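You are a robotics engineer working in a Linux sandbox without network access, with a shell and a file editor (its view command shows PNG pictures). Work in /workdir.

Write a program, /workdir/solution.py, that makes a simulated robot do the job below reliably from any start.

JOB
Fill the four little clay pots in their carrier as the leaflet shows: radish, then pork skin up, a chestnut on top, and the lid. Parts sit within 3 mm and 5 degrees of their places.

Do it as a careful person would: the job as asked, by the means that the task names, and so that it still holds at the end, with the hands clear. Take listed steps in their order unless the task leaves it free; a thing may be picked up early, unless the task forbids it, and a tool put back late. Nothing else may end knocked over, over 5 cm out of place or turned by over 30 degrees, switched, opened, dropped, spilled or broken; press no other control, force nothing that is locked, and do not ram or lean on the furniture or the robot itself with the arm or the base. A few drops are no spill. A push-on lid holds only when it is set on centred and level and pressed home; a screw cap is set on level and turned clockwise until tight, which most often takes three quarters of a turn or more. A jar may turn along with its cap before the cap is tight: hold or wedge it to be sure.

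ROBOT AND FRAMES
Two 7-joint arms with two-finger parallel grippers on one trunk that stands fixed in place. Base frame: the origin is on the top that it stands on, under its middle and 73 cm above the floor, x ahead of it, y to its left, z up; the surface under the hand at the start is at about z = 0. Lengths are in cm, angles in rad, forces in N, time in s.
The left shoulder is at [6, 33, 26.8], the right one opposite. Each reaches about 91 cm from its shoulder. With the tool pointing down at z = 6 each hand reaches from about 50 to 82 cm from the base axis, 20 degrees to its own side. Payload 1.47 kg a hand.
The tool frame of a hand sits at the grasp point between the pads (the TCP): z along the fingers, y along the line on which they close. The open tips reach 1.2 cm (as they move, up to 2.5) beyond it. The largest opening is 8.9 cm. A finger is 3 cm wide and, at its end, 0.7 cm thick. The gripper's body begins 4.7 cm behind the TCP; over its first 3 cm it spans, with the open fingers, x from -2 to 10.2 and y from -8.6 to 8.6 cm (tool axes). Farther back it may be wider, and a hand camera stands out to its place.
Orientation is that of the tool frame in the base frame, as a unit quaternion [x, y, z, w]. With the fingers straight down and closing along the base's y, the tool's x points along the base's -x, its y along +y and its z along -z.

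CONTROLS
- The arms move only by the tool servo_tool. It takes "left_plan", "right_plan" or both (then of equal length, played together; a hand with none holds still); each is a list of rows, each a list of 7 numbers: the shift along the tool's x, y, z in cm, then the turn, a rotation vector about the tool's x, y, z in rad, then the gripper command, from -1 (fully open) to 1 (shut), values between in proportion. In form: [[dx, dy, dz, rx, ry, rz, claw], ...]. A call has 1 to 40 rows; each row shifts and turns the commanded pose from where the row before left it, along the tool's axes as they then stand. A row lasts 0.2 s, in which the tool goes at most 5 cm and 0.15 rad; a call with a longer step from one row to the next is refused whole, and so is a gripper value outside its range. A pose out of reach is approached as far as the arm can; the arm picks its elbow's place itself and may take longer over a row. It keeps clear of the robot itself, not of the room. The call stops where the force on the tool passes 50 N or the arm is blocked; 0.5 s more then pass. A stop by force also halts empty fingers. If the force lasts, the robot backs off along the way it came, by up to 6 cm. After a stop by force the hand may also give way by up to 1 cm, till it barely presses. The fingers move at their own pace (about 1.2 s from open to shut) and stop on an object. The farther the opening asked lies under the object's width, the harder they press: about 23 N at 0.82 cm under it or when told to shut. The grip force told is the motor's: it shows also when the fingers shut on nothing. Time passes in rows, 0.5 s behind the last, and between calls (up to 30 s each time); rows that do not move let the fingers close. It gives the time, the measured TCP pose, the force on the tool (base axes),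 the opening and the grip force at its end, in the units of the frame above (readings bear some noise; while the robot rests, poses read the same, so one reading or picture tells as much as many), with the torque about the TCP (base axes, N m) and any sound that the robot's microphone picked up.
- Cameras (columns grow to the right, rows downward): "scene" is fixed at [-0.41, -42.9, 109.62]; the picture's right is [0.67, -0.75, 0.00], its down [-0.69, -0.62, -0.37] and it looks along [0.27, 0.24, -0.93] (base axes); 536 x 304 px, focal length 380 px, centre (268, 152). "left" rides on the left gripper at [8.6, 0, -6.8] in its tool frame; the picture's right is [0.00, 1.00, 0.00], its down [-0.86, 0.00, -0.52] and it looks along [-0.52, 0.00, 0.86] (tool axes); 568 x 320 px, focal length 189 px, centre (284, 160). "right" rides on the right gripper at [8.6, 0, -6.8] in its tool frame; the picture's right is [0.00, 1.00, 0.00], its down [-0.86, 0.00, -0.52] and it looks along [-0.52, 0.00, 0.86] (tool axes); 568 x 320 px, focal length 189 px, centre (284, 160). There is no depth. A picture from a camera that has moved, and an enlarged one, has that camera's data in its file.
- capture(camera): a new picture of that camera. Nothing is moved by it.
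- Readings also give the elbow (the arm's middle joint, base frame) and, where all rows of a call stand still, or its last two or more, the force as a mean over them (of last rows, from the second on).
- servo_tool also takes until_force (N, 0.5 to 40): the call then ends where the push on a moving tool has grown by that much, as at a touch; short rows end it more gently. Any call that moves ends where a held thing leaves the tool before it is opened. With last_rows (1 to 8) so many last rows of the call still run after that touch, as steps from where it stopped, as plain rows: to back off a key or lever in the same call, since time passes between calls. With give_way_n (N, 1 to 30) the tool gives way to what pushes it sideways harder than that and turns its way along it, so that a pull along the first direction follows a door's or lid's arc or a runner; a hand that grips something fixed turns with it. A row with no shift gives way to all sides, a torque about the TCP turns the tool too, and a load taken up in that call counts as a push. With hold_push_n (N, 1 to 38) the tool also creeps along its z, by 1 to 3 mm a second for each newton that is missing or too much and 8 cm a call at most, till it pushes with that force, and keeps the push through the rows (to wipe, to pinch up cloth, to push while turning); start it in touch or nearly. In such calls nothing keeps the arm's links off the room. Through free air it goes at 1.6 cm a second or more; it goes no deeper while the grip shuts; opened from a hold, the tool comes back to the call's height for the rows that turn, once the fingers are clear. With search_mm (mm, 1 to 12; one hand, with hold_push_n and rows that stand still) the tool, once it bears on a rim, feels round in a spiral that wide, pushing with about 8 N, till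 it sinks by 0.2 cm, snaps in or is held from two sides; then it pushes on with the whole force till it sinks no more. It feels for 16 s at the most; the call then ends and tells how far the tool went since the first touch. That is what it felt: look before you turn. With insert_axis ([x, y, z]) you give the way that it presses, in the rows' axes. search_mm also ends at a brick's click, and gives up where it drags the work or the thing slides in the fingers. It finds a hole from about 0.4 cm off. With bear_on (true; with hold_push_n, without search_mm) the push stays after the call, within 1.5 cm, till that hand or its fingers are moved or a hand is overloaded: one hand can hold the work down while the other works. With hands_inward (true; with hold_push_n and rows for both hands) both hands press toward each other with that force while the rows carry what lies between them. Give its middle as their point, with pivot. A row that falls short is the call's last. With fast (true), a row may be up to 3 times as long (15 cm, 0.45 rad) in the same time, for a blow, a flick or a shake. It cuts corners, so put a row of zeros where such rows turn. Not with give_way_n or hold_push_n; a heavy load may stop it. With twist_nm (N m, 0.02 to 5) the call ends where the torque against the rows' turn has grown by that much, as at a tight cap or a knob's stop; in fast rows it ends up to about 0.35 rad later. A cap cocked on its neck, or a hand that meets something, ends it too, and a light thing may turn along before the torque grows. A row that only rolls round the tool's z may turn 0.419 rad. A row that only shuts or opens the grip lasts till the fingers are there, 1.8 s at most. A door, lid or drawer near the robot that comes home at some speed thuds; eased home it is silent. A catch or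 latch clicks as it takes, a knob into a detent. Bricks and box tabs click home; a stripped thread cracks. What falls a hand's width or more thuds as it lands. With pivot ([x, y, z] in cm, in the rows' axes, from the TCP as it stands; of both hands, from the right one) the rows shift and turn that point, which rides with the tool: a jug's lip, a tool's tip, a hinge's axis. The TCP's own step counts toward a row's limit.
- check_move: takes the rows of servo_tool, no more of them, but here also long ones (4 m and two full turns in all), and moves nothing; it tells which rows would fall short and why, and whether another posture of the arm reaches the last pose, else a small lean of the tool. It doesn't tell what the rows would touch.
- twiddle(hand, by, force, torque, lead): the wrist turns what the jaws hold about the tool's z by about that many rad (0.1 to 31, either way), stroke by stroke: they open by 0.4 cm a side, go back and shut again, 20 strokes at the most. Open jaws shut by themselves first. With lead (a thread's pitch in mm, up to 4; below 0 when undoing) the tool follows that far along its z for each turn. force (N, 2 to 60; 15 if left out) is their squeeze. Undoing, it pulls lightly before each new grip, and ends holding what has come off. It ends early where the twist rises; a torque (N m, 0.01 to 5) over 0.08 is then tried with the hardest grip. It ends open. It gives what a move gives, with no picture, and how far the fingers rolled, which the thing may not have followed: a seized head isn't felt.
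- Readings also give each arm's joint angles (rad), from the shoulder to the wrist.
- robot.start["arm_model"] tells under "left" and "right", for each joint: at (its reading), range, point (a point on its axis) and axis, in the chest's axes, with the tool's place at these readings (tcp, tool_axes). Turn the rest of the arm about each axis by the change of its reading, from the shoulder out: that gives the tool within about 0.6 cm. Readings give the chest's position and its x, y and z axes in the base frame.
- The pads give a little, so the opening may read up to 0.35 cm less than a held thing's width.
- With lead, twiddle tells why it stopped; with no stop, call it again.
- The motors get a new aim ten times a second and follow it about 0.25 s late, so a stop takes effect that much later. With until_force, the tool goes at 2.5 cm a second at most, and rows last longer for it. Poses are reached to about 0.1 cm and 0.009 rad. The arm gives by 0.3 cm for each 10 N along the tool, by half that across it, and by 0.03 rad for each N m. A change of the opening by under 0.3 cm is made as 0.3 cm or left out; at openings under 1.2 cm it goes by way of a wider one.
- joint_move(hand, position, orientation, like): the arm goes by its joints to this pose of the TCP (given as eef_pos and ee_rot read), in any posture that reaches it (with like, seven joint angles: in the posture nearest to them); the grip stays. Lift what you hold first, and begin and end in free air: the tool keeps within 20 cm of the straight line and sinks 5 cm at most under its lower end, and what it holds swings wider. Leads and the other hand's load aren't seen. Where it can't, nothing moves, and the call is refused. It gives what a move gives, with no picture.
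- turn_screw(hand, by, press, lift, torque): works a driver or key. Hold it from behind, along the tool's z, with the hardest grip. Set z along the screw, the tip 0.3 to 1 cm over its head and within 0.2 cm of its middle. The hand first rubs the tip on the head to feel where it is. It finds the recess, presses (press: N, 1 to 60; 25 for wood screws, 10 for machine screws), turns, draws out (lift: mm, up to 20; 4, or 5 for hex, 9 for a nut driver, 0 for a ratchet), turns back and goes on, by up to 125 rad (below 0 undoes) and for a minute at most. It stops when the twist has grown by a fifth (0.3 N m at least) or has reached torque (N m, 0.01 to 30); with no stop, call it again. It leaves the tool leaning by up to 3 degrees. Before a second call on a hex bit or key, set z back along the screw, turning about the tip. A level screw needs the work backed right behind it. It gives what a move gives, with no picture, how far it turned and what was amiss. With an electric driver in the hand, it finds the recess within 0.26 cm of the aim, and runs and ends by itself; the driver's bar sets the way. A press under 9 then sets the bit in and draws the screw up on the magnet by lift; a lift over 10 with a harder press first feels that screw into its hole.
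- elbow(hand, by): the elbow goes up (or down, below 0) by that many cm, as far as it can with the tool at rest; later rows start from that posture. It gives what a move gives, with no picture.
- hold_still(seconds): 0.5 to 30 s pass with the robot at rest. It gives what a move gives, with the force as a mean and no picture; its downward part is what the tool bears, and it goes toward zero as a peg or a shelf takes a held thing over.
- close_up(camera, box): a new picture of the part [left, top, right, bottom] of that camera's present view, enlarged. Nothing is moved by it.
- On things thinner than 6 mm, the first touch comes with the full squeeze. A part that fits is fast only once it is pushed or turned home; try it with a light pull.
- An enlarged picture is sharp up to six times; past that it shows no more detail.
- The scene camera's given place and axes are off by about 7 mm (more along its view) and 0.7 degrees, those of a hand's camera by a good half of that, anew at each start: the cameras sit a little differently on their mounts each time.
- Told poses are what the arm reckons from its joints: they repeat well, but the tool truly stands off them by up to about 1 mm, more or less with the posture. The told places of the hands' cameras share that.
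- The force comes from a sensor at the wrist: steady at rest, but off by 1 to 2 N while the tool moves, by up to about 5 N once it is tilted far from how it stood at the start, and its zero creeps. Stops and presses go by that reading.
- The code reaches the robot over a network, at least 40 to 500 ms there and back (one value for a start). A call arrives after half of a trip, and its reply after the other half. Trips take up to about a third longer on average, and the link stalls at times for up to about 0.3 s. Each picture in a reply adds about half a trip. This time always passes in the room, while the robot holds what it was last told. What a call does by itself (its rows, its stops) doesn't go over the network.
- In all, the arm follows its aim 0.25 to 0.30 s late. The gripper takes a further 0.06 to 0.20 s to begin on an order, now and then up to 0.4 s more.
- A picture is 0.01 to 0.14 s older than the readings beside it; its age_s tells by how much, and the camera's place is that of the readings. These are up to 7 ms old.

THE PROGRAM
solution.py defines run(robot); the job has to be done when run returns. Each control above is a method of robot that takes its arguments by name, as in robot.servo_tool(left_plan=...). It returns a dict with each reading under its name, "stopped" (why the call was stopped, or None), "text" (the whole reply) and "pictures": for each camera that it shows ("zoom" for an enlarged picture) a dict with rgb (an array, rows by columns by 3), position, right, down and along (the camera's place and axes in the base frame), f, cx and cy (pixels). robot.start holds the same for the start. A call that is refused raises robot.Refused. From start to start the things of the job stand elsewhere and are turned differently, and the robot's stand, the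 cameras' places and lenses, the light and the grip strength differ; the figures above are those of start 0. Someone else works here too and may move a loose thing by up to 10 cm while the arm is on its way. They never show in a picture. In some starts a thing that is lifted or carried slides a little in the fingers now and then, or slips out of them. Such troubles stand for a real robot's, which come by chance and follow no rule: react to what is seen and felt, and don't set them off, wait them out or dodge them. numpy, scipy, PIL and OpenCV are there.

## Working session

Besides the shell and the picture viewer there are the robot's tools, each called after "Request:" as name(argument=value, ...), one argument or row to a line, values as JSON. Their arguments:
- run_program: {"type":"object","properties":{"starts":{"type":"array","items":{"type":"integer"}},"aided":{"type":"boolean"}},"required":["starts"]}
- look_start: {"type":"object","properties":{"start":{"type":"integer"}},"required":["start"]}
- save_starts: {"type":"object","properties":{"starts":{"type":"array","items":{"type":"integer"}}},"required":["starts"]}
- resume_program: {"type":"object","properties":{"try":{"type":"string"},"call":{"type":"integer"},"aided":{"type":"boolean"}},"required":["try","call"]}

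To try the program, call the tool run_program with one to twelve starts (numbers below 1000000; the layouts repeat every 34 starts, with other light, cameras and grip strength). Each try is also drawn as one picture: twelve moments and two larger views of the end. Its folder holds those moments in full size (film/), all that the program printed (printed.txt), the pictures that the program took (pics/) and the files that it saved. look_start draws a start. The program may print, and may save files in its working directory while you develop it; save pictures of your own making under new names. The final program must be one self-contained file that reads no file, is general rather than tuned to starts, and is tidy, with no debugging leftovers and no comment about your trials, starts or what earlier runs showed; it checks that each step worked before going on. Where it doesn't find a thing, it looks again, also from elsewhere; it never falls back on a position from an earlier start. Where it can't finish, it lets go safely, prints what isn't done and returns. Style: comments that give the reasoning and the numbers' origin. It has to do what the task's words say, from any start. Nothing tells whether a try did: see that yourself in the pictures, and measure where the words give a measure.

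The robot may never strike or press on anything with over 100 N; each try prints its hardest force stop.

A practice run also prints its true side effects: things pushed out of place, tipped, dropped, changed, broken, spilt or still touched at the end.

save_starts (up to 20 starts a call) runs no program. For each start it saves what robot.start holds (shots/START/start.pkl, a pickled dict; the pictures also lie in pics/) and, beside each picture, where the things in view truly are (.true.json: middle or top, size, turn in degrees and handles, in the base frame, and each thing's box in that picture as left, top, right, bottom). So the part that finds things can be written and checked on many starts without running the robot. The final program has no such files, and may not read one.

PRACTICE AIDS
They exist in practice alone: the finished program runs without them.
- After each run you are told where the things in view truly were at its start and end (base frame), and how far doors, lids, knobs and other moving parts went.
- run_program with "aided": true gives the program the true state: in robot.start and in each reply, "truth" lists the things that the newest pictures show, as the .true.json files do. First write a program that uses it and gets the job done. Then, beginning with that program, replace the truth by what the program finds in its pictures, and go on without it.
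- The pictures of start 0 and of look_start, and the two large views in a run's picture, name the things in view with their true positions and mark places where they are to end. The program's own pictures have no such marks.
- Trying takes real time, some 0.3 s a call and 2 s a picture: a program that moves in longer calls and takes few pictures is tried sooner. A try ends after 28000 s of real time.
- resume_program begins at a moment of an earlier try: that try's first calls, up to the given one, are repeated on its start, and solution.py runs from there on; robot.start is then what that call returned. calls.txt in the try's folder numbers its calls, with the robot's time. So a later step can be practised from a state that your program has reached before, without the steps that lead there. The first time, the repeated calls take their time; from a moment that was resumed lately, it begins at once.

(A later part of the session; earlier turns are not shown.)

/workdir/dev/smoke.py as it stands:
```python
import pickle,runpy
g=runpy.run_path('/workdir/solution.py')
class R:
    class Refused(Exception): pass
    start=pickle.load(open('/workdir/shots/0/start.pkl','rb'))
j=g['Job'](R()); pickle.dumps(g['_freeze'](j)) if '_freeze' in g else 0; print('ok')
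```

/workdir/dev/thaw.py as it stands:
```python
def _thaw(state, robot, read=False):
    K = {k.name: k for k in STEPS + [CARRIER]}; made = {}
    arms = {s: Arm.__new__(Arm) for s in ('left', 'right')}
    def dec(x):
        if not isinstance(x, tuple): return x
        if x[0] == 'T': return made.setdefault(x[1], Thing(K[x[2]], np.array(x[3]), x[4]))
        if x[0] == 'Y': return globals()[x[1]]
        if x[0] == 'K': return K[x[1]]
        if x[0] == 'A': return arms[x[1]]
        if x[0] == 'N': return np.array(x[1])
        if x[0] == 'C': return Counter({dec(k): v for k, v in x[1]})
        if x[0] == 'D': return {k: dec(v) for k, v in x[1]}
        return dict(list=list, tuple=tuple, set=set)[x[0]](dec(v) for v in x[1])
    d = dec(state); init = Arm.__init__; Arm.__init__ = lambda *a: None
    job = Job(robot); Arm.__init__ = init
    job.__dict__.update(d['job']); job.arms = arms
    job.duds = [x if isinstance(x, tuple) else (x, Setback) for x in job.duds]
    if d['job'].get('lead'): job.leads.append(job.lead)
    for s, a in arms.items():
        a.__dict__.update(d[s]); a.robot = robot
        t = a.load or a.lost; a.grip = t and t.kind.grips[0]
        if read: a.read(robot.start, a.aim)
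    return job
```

```bash
cd /workdir; cat dev/src/c_motion.py
```

```text
# ---------------------------------------------------------------- moving

DOWN = np.diag([-1.0, 1.0, -1.0])
GAP = 1.6           # to keep above things: on the move, the hand sags by up to half of this
WALL = 14.0         # the window sill begins this far behind the leaflet's foot


def pointing(heading, pitch=0.0):
    """Tool axes: fingers down, the camera looking along `heading`, the fingers leaning that way."""
    return about_z(heading) @ DOWN @ turn((0, -pitch, 0))


def heading_of(T):
    return yaw_of(T[:3, :3] @ DOWN)


def upright_lean(held):
    """The hand's pitch at which a thing with this pose in the tool frame is most nearly upright."""
    return np.arctan2(-held[0, 2], -held[2, 2])


def skin(body, spacing):
    """Points spread over the faces of a convex body."""
    found = []
    for corners in body[ConvexHull(body).simplices]:
        n = int(norm(corners - np.roll(corners, 1, 0)).max() / spacing) + 1
        shares = grid(range(n + 1), range(n + 1)) / n
        shares = shares[shares.sum(1) < 1.001]
        found.append(corners[0] + shares @ (corners[1:] - corners[0]))
    points = np.vstack(found)
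    return points[np.unique(np.round(points / spacing * 1.5), axis=0, return_index=True)[1]]


@lru_cache(maxsize=None)
def hand_skin(width):
    bodies = hand_bodies(width)
    return np.vstack(bodies + [skin(b, 0.8 if b[:, 2].max() > 0 else 2.0) for b in bodies])


@lru_cache(maxsize=None)
def kind_skin(kind):
    return np.vstack([kind.points] + [skin(solid, 1.0) for solid in kind.solids])


@lru_cache(maxsize=None)
def kind_faces(kind):
    return [ConvexHull(solid).equations for solid in kind.solids]


def goes_round(kind, grip, hold):
    """Whether the hand, coming along its fingers, gets to this hold touching only with its pads."""
    clouds = [hand_skin(grip.opening) - (0, 0, back) for back in (0, 1, 2, 3)]
    points = apply(hold, np.vstack(clouds + [hand_skin(round(grip.width + 0.8, 1))]))
    points = points[norm(points - kind.middle) < 7]
    return not any(((points @ faces[:, :3].T + faces[:, 3]).max(1) < 0.2).any()
                   for faces in kind_faces(kind))


class Terrain:
    """A height map of all that the hand must stay above."""
    CELL, CORNER, SHAPE = 0.2, np.array([-30.0, -110.0]), (600, 1100)
    TALL = 200

    def __init__(self, things, leaflet, bases):
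        self.heights, self.grown = np.zeros(self.SHAPE, np.float32), {}
        self.mouths = [t.T[:2, 3] for t in things if t.kind is POT]
        x = self.CORNER[0] + self.CELL * np.arange(self.SHAPE[0])[:, None]
        y = self.CORNER[1] + self.CELL * np.arange(self.SHAPE[1])[None]
        solids = [apply(t.T, solid) for t in things for solid in t.kind.solids]
        for solid in sorted(solids, key=lambda s: s[:, 2].max()):
            cells = np.round((solid[:, :2] - self.CORNER) / self.CELL).astype(np.int32)
            cv2.fillConvexPoly(self.heights, cv2.convexHull(cells[:, ::-1].copy()),
                               float(solid[:, 2].max()))
        behind, beside = x - leaflet[0], abs(y - leaflet[1]) - LEAFLET_HALF
        slope = np.clip((behind + 0.4) / LEAFLET_RUN, 0, LEAFLET_TOP + 1) * (beside < 1.5)
        self.heights = np.maximum(self.heights, slope + self.TALL * (behind > WALL)).astype("f4")
        for base in bases:      # the arms' feet are 6.3 in radius
            self.heights[np.hypot(x - base[0], y - base[1]) < 6.8] = self.TALL

    def under(self, points, margin):
        """The greatest height within `margin` of each point."""
        if margin not in self.grown:
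            size = 2 * round(margin / self.CELL) + 1
            disc = cv2.getStructuringElement(cv2.MORPH_ELLIPSE, (size, size))
            self.grown[margin] = cv2.dilate(self.heights, disc)
        cells = np.round((points[..., :2] - self.CORNER) / self.CELL).astype(int)
        cells = np.clip(cells, 0, np.array(self.SHAPE) - 1)
        return self.grown[margin][cells[..., 0], cells[..., 1]]

    def overlap(self, poses, cloud, margin, floor=0.0):
        """How far each pose has to rise for the cloud to be clear (below 0: its room to sink)."""
        points = cloud @ np.swapaxes(poses[..., :3, :3], -1, -2) + poses[..., None, :3, 3]
        return (np.maximum(self.under(points, margin), floor) - points[..., 2]).max(-1)


class Arm:
    """One arm: where it can go, and smooth moves that end where they should."""

    def __init__(self, robot, side):
        self.robot, self.side = robot, side
        model = robot.start["arm_model"][side]
        self.shoulder = np.array(model["point"][0]) + robot.start["chest position"]
        self.sense = -np.sign(model["axis"][0][2])      # of the last joint against the heading
        self.opening = 8.9
        self.load = None            # what it holds, in the tool frame
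        self.grip = None            # and how
        self.lost = None            # what has just slipped out, where it was at that moment
        self.mount = np.zeros(6)    # its camera's error in place and turn
        self.wood = None            # the top's colour as its camera shows it
        self.saw_carrier = None     # where it found the carrier while it measured `mount`
        self.read(robot.start)
        picture = robot.start["pictures"][side]
        self.eye = inverse(self.T) @ View(picture, self.mount, 0).told
        self.lens = picture["f"], np.array([picture["cx"], picture["cy"]])

    def read(self, reply, aim=None):
        def reading(name):
            return reply[f"{self.side}_{name}"]

        self.T = pose(reading("eef_pos"), Rotation.from_quat(reading("ee_rot")).as_matrix())
        self.width, self.pinch = reading("width"), reading("finger_force")
        self.joints, self.elbow = np.array(reading("joint angles")), np.array(reading("elbow"))
        # Rows go on from the pose last commanded, which the arm holds to about 0.5 mm.
        self.aim = self.T
        if aim is not None:
            off, twist = aim[:3, 3] - self.T[:3, 3], turn_vector(self.T[:3, :3].T @ aim[:3, :3])
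            self.aim = pose(self.T[:3, 3] + off * 0.06 / max(norm(off), 0.06),
                            self.T[:3, :3] @ turn(twist * 0.005 / max(norm(twist), 0.005)))

    # The wrist lies 24.7 behind the TCP, and the forearm ends 7.6 beside it.  Upper arm and
    # forearm span 64.9 when straight and 13.1 when folded; a little less with the elbow swung out.
    # The last joint cannot turn the heading through the arm's own bearing.

    def wrist(self, T):
        return T[..., :3, 3] - 24.7 * T[..., :3, 2] - self.shoulder

    def bearing(self, points):
        return np.arctan2(points[..., 1] - self.shoulder[1], points[..., 0] - self.shoulder[0])

    def twist(self, T):
        x, y, _ = self.wrist(T)
        return (heading_of(T) - np.arctan2(y, x)) % (2 * PI)

    def span(self, T):
        wrist = self.wrist(T)
        along = np.sum(wrist * T[..., :3, 2], -1)
        return np.hypot(np.sqrt(np.maximum(norm(wrist) ** 2 - along ** 2, 0)) - 7.6, along)

    def cramp(self, T):
        """By how much a pose is too near for the arm to take it with its elbow up."""
        return np.maximum(np.maximum(15 - self.span(T), 19 - norm(self.wrist(T)[..., :2])), 0)

    def strain(self, T):
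        """A cost for poses near the limits, where a small error may make them impossible."""
        return 0.9 * self.cramp(T) + 6 * max(abs(self.twist(T) - PI) - (PI - 0.6), 0)

    def in_range(self, poses, slack=1.2):
        return np.all((self.cramp(poses) < 5 + slack) & (self.span(poses) < 63.3 + slack))

    def reaches(self, T):
        """A goal leaves some slack, so that there is always a way up and out of it."""
        return self.in_range(T, 0) and abs(self.twist(T) - PI) < PI - 0.2

    def present_twist(self):
        roll = PI + self.sense * self.joints[6]
        return roll + wrap(self.twist(self.aim) - roll)

    def cloud(self):
        points = hand_skin(round(self.width, 1))
        if self.load:
            points = np.vstack([points, apply(self.load.T, kind_skin(self.load.kind))])
        return points

    def curve(self, start, twist, goal, via):
        """Poses from start to goal, bent toward `via`, the wrist turning within its range."""
        ends = np.array([start, goal])
        wrists = self.wrist(ends)
        bearings = self.bearing(ends[:, :3, 3])
        aside = wrap(np.arctan2(wrists[:, 1], wrists[:, 0]) - bearings)
        offsets = (twist, self.twist(goal)) + aside
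        a, b = ends[:, :3, 3]
        via = np.r_[via, (a[2] + b[2]) / 2]
        lean, last = (about_z(-heading_of(T)) @ T[:3, :3] for T in ends)
        tipping = turn_vector(lean.T @ last)
        count = int(max((norm(via - a) + norm(b - via)) / 0.8,
                        np.hypot(np.ptp(offsets), norm(tipping)) / 0.08)) + 4
        t = np.linspace(0, 1, count)[:, None]
        places = (1 - t) ** 2 * a + 2 * t * (1 - t) * via + t ** 2 * b
        headings = self.bearing(places) + offsets[0] + (offsets[1] - offsets[0]) * t[:, 0]
        poses = np.tile(np.eye(4), (count, 1, 1))
        poses[:, :3, :3] = turn(headings[:, None] * (0, 0, 1)) @ lean @ turn(t * tipping)
        poses[:, :3, 3] = places
        return poses

    def crossing(self, start, twist, goal, terrain):
        """The best path from above the start to above the goal, or None.

        A load travels just above what lies in its way, and round tall things where it can,
        so that it has not far to fall.  The empty hand keeps well clear of everything."""
        cloud, middle = self.cloud(), (start[:2, 3] + goal[:2, 3]) / 2
        spread = np.linspace(-36, 36, 9) if apart(start, goal) > 3 else [0]
        vias = sorted(middle + grid(spread, spread), key=lambda via: norm(via - middle))
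        for margin, gap in ((0.8, GAP) if self.load else (1.4, GAP + 0.6), (0.2, GAP)):
            best, least = None, np.inf
            for via in vias:
                path = self.curve(start, twist, goal, via)
                along = np.r_[0, np.cumsum(norm(np.diff(path[:, :2, 3], axis=0)))]
                if along[-1] > least or not self.in_range(path):
                    continue
                z = path[:, 2, 3].copy()
                need = z + terrain.overlap(path, cloud, margin, RIM) + gap
                # A hand that is within the margin of something tall has only to get away from it.
                leaving = np.cumprod(need > Terrain.TALL / 2).astype(bool) & (along < 4)
                need[leaving] = z[leaving]
                if self.load:
                    z[1:-1] = z.min()
                    need = np.maximum(need, z)
                # No dips between obstacles.  The arm cuts corners by up to a row's length,
                # so each climb ends 3 cm early, and none is steeper than 45 degrees.
                need = np.minimum(np.maximum.accumulate(need),
                                  np.maximum.accumulate(need[::-1])[::-1])
                need = (need - np.maximum(abs(along - along[:, None]) - 3, 0)).max(1)
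                path[:, 2, 3] = np.maximum(z, need)
                toll = 1 + 3 * (self.cramp(path) + np.maximum(self.span(path) - 63, 0)) \
                    + (path[:, 2, 3] - z) * (0.4 if self.load else 0.05)
                if self.load:
                    toll += self.hazard(path, terrain)
                cost = np.sum(toll[1:] * np.diff(along))
                if cost < least and path[:, 2, 3].max() < 50 and self.in_range(path):
                    best, least = path, cost
            if best is not None:
                return best
        return None

    def route(self, stops, terrain):
        """Legs (up, across, ..., down) that pass over these poses and end at the last, or None."""
        start, twist, legs = self.aim, self.present_twist(), [[self.aim]]
        for goal in stops:
            path = self.crossing(start, twist, goal, terrain)
            if path is None:
                return None
            legs += [np.array([legs[-1][-1], path[0]]), path]
            start, twist = goal, self.twist(goal)
        return legs[1:] + [np.array([legs[-1][-1], stops[-1]])]

    def stops(self, goal, detour):
        """Between the mast and the arms' feet there is no room to turn.  Detour 1 leaves and
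        enters there straight from ahead; detour 2 also passes well in front of the shoulder."""
        def in_the_open(T, twist):
            out = pose(np.maximum(T[:3, 3], (27, -np.inf, 0)), T[:3, :3])
            twist += wrap(self.twist(out) - twist)
            out[:3, :3] = about_z(np.clip(twist, 0.5, 2 * PI - 0.5) - twist) @ out[:3, :3]
            return [out] * bool(T[0, 3] < 25)

        if detour == 0:
            return [goal]
        height = max(self.aim[2, 3], goal[2, 3])
        hub = pose((self.shoulder[0] + 32, self.shoulder[1], height),
                   pointing((self.present_twist() + self.twist(goal)) / 2))
        return in_the_open(self.aim, self.present_twist()) + [hub] * (detour == 2) \
            + in_the_open(goal, self.twist(goal)) + [goal]

    def hazard(self, path, terrain):
        """A load is kept from over other pots, and from other people's things at both sides."""
        places = (path @ self.load.T)[:, :2, 3]
        ends = places[[0, -1]]
        toll = np.maximum(abs(places[:, 1] - ends[:, 1].mean()) - np.ptp(ends[:, 1]) / 2 - 6, 0)
        for mouth in terrain.mouths:
            if norm(ends - mouth).min() > 3:
                toll += 4 * (norm(places - mouth) < 5.5)
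        return toll

    def rows(self, poses):
        claw = float(np.clip(1 - self.opening / 4.45, -1, 1))
        steps = [inverse(a) @ b for a, b in zip([self.aim] + list(poses), poses)]
        return [[*map(float, s[:3, 3]), *map(float, turn_vector(s[:3, :3])), claw] for s in steps]

    def allows(self, legs, then):
        """Whether the arm itself says that it can follow these legs, and go on to some poses."""
        # A call takes 40 rows: up to 4 crossings of 8, 5 steps up or down, and 3 more poses.
        poses = [leg[i] for leg in legs
                 for i in np.unique(np.linspace(0, len(leg) - 1, 9).astype(int))[1:]]
        try:
            reply = self.robot.check_move(**{f"{self.side}_plan": self.rows(poses + then)})
        except self.robot.Refused:
            return False
        return "every row is in reach" in reply["text"]

    def play(self, poses, **stops):
        """One call.  Gives the reason if it was stopped; a load that has gone is a setback."""
        reply = self.robot.servo_tool(**{f"{self.side}_plan": self.rows(poses)}, **stops)
        self.read(reply, None if reply["stopped"] else poses[-1])
        if self.load and not self.holds():
            print("slip at", np.round(apply(self.T, self.load.middle), 1), self.width, self.pinch, reply["stopped"])  # DBG
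            self.lost, self.load = self.carried(), None
            raise Setback(f"the {self.lost.kind.name} slipped out of the fingers")
        return reply["stopped"]

    def holds(self):
        # The motor also tells a force when the fingers are shut on nothing.
        return self.pinch > 1.5 and self.width > 0.6 * self.grip.width

    def carried(self):
        return Thing(self.load.kind, self.T @ self.load.T, self.load.score)

    def follow(self, legs):
        """Goes along the legs, easing in and out of each: 5 cm and 0.15 rad a row at most."""
        speed, call = 3.0 if self.load else 4.7, []
        for leg in legs:
            steps = [inverse(a) @ b for a, b in zip(leg, leg[1:])]
            turns = np.array([turn_vector(step[:3, :3]) for step in steps])
            shifts = np.array([step[:3, 3] for step in steps])
            effort = np.r_[0, np.cumsum(np.maximum(norm(shifts) / speed, norm(turns) / 0.14))]
            if effort[-1] < 0.004:
                continue
            parts = int(effort[-1] / 24) + 1
            count = int(1.5 * effort[-1] / parts) + 2
            for part in range(parts):
                t = np.arange(1, count + 1) / count
                at = np.interp((part + t * t * (3 - 2 * t)) / parts * effort[-1],
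                               effort, np.arange(len(leg)))
                k = np.minimum(at.astype(int), len(steps) - 1)
                piece = [leg[i] @ pose(s * shifts[i], turn(s * turns[i]))
                         for i, s in zip(k, at - k)]
                if len(call) + count >= 40:
                    self.run(call)
                    call = []
                call += piece + piece[-1:]      # one row at rest: the arm follows a row late
        if call:
            self.run(call)

    def run(self, poses):
        stopped = self.play(poses)
        if stopped or norm(self.T[:3, 3] - poses[-1][:3, 3]) > 0.6:
            raise Setback(f"the {self.side} arm did not get there ({stopped})")

    def straight(self, goal):
        self.follow([np.array([self.aim, goal])])

    def back_off(self, goal):
        """Goes straight toward the goal, as far as the arm can."""
        try:
            self.straight(goal)
        except Setback as setback:
            print("Held up:", setback)

    def swung(self):
        """Turns of the wrist and poses near the foot swing the elbow aside, and there it stays."""
        forward = about_z(self.bearing(self.wrist(self.T) + self.shoulder))
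        return abs((self.elbow - self.shoulder) @ forward[:, 1]) > 11 and self.span(self.T) > 15

    def flipped(self):
        """A strong lean can leave the wrist bent the other way, where it has far less range."""
        return abs(self.joints[4]) > 1.6 or self.joints[5] < 0

    def work_free(self, terrain):
        """An arm that is folded up against itself cannot even rise: it takes a step aside.
        False if there is no need of that, or no such step."""
        if self.allows([], [raised(self.aim, 5)]):
            return False
        for step in np.vstack([ring(8, 4, 8), ring(8, 0.5, 8)]):
            line = np.array([pose(share * step) @ self.aim for share in (0.3, 0.6, 1)])
            if terrain.overlap(line, self.cloud(), 0.6).max() < 0 \
                    and self.allows([], [line[-1], raised(line[-1], 5)]):
                self.straight(line[-1])
                return True
        return False

    def attempt(self, ways, terrain, first_try=True):
        """A way is a list of poses.  Goes to the beginning of the first way that the arm
        can follow to its end, and gives that way, or None."""
        for detour in range(3):
            for way in ways[:6 if detour else 16]:
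                stops = self.stops(way[0], detour)
                legs = len(stops) > bool(detour) and self.route(stops, terrain)
                if legs and self.allows(legs, way[1:]):
                    print("detour", detour) if detour else 0  # DBG
                    self.follow(legs)
                    return way
        if ways and first_try and self.work_free(terrain):
            print("FREED")  # DBG
            return self.attempt(ways, terrain, False)
        return None

    def stand_aside(self, bearing, terrain):
        """Goes out to the arm's own side, 45 from the shoulder, where the upper arm stands
        upright, and there brings the joints back to their plain posture."""
        bearing *= np.sign(self.shoulder[1])
        place = self.shoulder * (1, 1, 0) + about_z(bearing) @ (45, 0, 34)
        twists = np.clip(self.present_twist(), 1, 2 * PI - 1), PI
        if not self.attempt([[pose(place, pointing(bearing + t))] for t in twists], terrain):
            return False
        plain = np.array([-self.sense * bearing, 0, 0, 1.8, 0, 1.4,
                          self.sense * (self.twist(self.T) - PI)])
        print("aside", self.side, "%.1f" % bearing, np.round(self.joints, 1))  # DBG
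        for share in (1, 0.5, 1):       # a long way round may have to be made in two goes
            if abs(plain - self.joints)[:3].max() < 0.3 and not self.flipped():
                break
            like = self.joints + share * (plain - self.joints)
            with suppress(self.robot.Refused):
                self.read(self.robot.joint_move(
                    hand=self.side, position=self.T[:3, 3].tolist(), like=like.tolist(),
                    orientation=Rotation.from_matrix(self.T[:3, :3]).as_quat().tolist()))
        print("   now", np.round(self.joints, 1))  # DBG
        return True

    def travel(self, ways, terrain):
        """`attempt`, with an empty hand also after putting the arm's posture right."""
        if self.load or not ways:
            return self.attempt(ways, terrain)
        if self.swung():
            self.read(self.robot.elbow(hand=self.side, by=40), self.aim)
        if self.swung() or self.flipped():
            self.stand_aside(0.9, terrain)
        way = self.attempt(ways, terrain)
        if way is None and abs(self.joints[2]) > 0.8 and self.stand_aside(0.9, terrain):
            way = self.attempt(ways, terrain)
        return way

    def feel(self, goal, step, force):
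        """Goes straight to the goal in short rows; true if it touched something on the way."""
        start = self.aim
        shift, twist = goal[:3, 3] - start[:3, 3], turn_vector(start[:3, :3].T @ goal[:3, :3])
        count = min(int(max(norm(shift) / step, norm(twist) / 0.05)) + 1, 40)
        poses = [pose(start[:3, 3] + t * shift, start[:3, :3] @ turn(t * twist))
                 for t in np.arange(1, count + 1) / count]
        touched = bool(self.play(poses, until_force=force))
        if not touched and norm(self.T[:3, 3] - goal[:3, 3]) > 0.6:
            raise Setback(f"the {self.side} arm fell short")
        return touched

    def jaws(self, opening):
        self.opening = opening
        self.play([self.aim])

    def grasp(self, grip):
        """Shuts the jaws till they hold, but short of the 7 N that dent food.  Each mm adds 3 N
        and their least step is 3 mm: so after a light touch they open, and go 1 mm farther."""
        self.grip, opening = grip, grip.squeeze
        for _ in range(4):
            self.jaws(max(opening, 0))
            if self.pinch > 2.8:
                break
            light = self.pinch > 0.7
            if light:
                self.jaws(opening + 0.35)
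                print("light", opening)  # DBG
            opening -= 0.1 if light else 0.3
        return self.holds() and abs(self.width - grip.width) < 0.35

    def snap(self, point=None, radius=None):
        """A picture: the whole view, or enlarged so as to show `radius` round a point."""
        if point is None:
            picture = self.robot.capture(camera=self.side)["pictures"][self.side]
        else:
            focal, centre = self.lens
            around = apply(inverse(self.T @ self.eye), point) + ring(radius, 0, 4)
            pixels = centre + focal * around[:, :2] / np.maximum(around[:, 2:], 1)
            half = np.clip((np.ptp(pixels, axis=0) / 2 / centre).max(), 1 / 6, 1) * centre
            middle = np.clip((pixels.max(0) + pixels.min(0)) / 2, half, 2 * centre - half)
            box = [int(round(v)) for v in (*(middle - half), *(middle + half))]
            picture = self.robot.close_up(camera=self.side, box=box)["pictures"]["zoom"]
        if self.wood is None:
            self.wood = wood_tones(View(picture, self.mount, 0))
        hand = [apply(self.T, body) for body in hand_bodies(self.width)[:6]]
        return View(picture, self.mount, self.wood, hand)
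```

View /workdir/runs/053_start97/film.png

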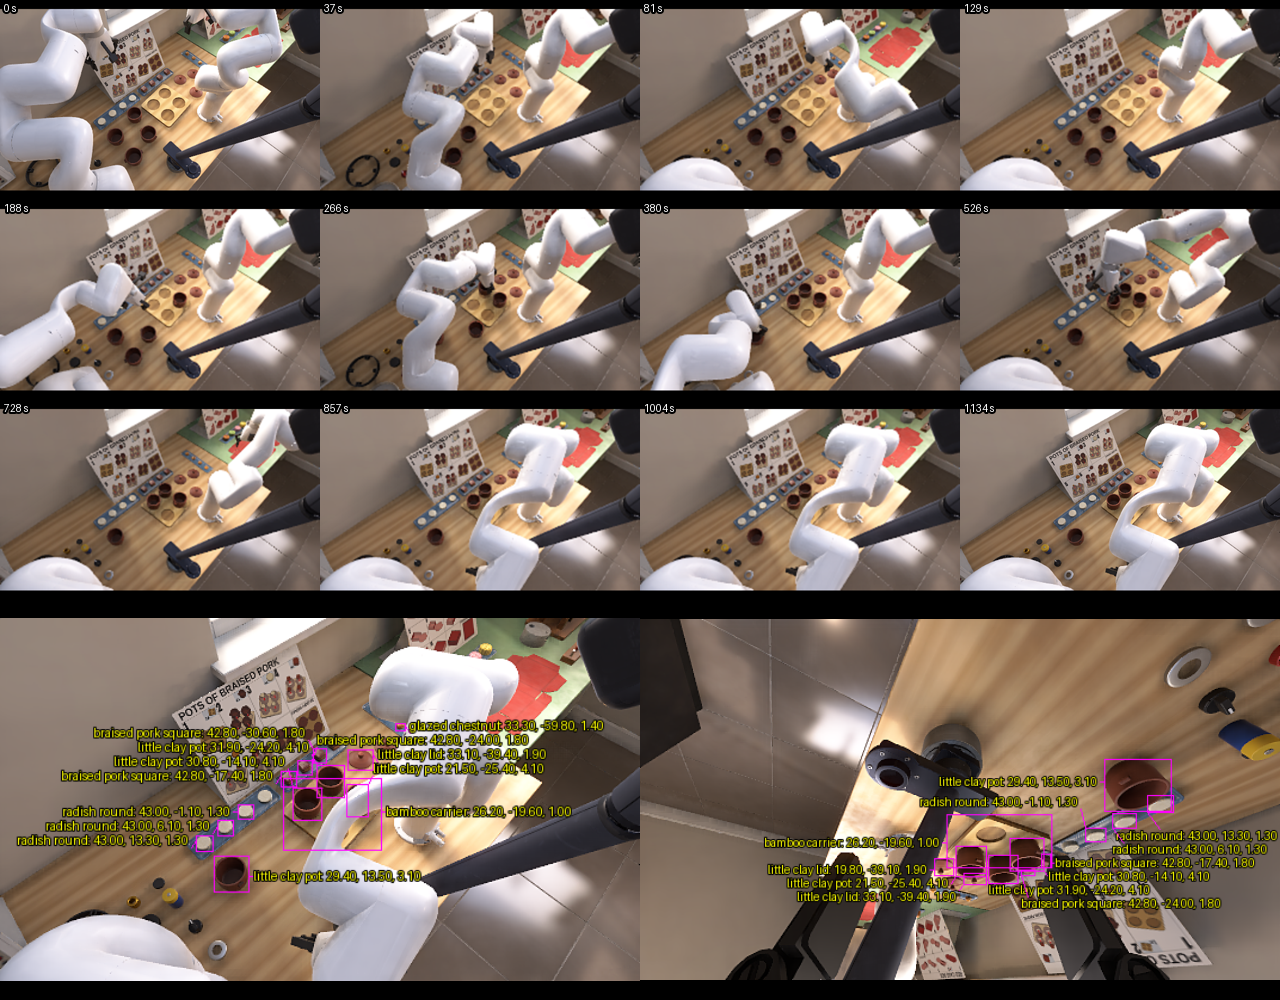

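```bash
cd /workdir/dev; cat build.sh; ./build.sh dev && python3 smoke.py; cat rep.py; cat sum.sh
```

```text
#!/bin/bash
# usage: build.sh [final|dev] [extra]
cd /workdir/dev
cat src/*.py > sol.py
if [ "$1" = final ]; then grep -v '# DBG$' sol.py > ../solution.py; else cat sol.py $2 debug.py > ../solution.py; fi
python3 -c "import ast;ast.parse(open('../solution.py').read())"
ok
import sys,pickle,glob,numpy as np,cv2
sys.path.insert(0,'/workdir/dev')
from sol import *
def load(run):
    run=str(run).split('.'); run=glob.glob('/workdir/runs/%03d_start%s'%(int(run[0]),run[1] if len(run)>1 else '*'))[0]
    L=pickle.load(open(run+'/log.pkl','rb'))
    F=sorted([f for f in glob.glob(run+'/pics/*.png') if '/000_' not in f],key=lambda f:int(f.split('/')[-1].split('_')[0]))
    if len(F)!=len(L): print('pictures',len(F),'logged',len(L))
    for l,f in zip(L,F[-len(L):]): l['file']=f
    return L
K={k.name:k for k in STEPS+[CARRIER]}
def view(l,mount=None):
    pic=dict(l['pic'],rgb=cv2.imread(l['file'])[...,::-1].copy())
    v=View(pic,l['mount'] if mount is None else mount,l['wood'],[apply(l['T'],b) for b in hand_bodies(l['width'])[:6]]); v.rgb=pic['rgb']; return v
def things(l): return [Thing(K[n],T,s) for n,T,s in l['things']]
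def draw(v,ts,im=None,col=(0,255,0),mask=True,free=None):
    if im is None:
        im=v.rgb[...,::-1].copy()
        if mask: im[cv2.morphologyEx(v.free,cv2.MORPH_GRADIENT,np.ones((2,2)))>0]=(255,128,0)
    for t in ts:
        if v.local(t.middle)[2]<1: continue
        p,n,i=outline(t.kind,t.T,v,v.free if free is None else free)
        if len(p)==0: continue
        for u in v.project(apply(t.T,p)): cv2.circle(im,(int(round(u[0])),int(round(u[1]))),int(v.focal>200),col,-1)
    return im
def tile(ims,cols,sc=1):
    ims=[cv2.resize(i,None,fx=sc,fy=sc,interpolation=cv2.INTER_AREA) for i in ims]
    while len(ims)%cols: ims.append(ims[0]*0)
    cv2.imwrite('/workdir/dev/img/t.png',np.vstack([np.hstack(ims[i:i+cols]) for i in range(0,len(ims),cols)]))
def show(t): return '%s(%.2f,%.2f,%.2f|%.0f t%.0f s%.2f)' % (t.kind.name, *t.T[:3, 3], np.degrees(yaw_of(t.T)), np.degrees(tilt_of(t.T)), t.score)
class Fake:
    class Refused(Exception): pass
    def __init__(s,start): s.start=pickle.load(open('/workdir/shots/%d/start.pkl'%(start%34),'rb')); s.n=0; s.time=0
exec(open('/workdir/dev/thaw.py').read())
def job_at(run,n):
    r,st=str(run).split('.'); S=pickle.load(open(glob.glob('/workdir/runs/%03d_start%s'%(int(r),st))[0]+'/states.pkl','rb'))
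    return _thaw(S[max(k for k in S if k<=n)],Fake(int(st)))
if __name__=='__main__':
    # rep.py run cols scale n1 n2 ... : pictures with the model as it stood at the next picture
    L=load(sys.argv[1]); ims=[]
    for n in sys.argv[4:]:
        i=min(range(len(L)),key=lambda i:abs(L[i]['n']-int(n))); l=L[i]; v=view(l); nx=L[min(i+2,len(L)-1)]
        ts=things(nx)
        if l['load']: ts.append(Thing(K[l['load'][0]],l['T']@l['load'][1]))
        im=draw(v,ts); cv2.putText(im,str(l['n']),(3,16),0,0.6,(0,255,255),2); ims.append(im)
    tile(ims,int(sys.argv[2]),float(sys.argv[3]))
#!/bin/bash
# sum.sh RUN : the notable lines of each start
for d in $(ls -d /workdir/runs/$(printf %03d $1)_start* | sort -t t -k3 -n); do echo "--- $(basename $d) $(grep -c CHECK $d/log.txt) checks | $(grep '^done' $d/log.txt)"; grep -E "DROP|LIFT|finds|search|closer|aside [a-z]*\(|SETBACK|CORRECT|slip at|missing|Held up|Error|ALARM|SOUND|Not done" $d/log.txt | cut -c1-130 | head -${2:-8}; done
```

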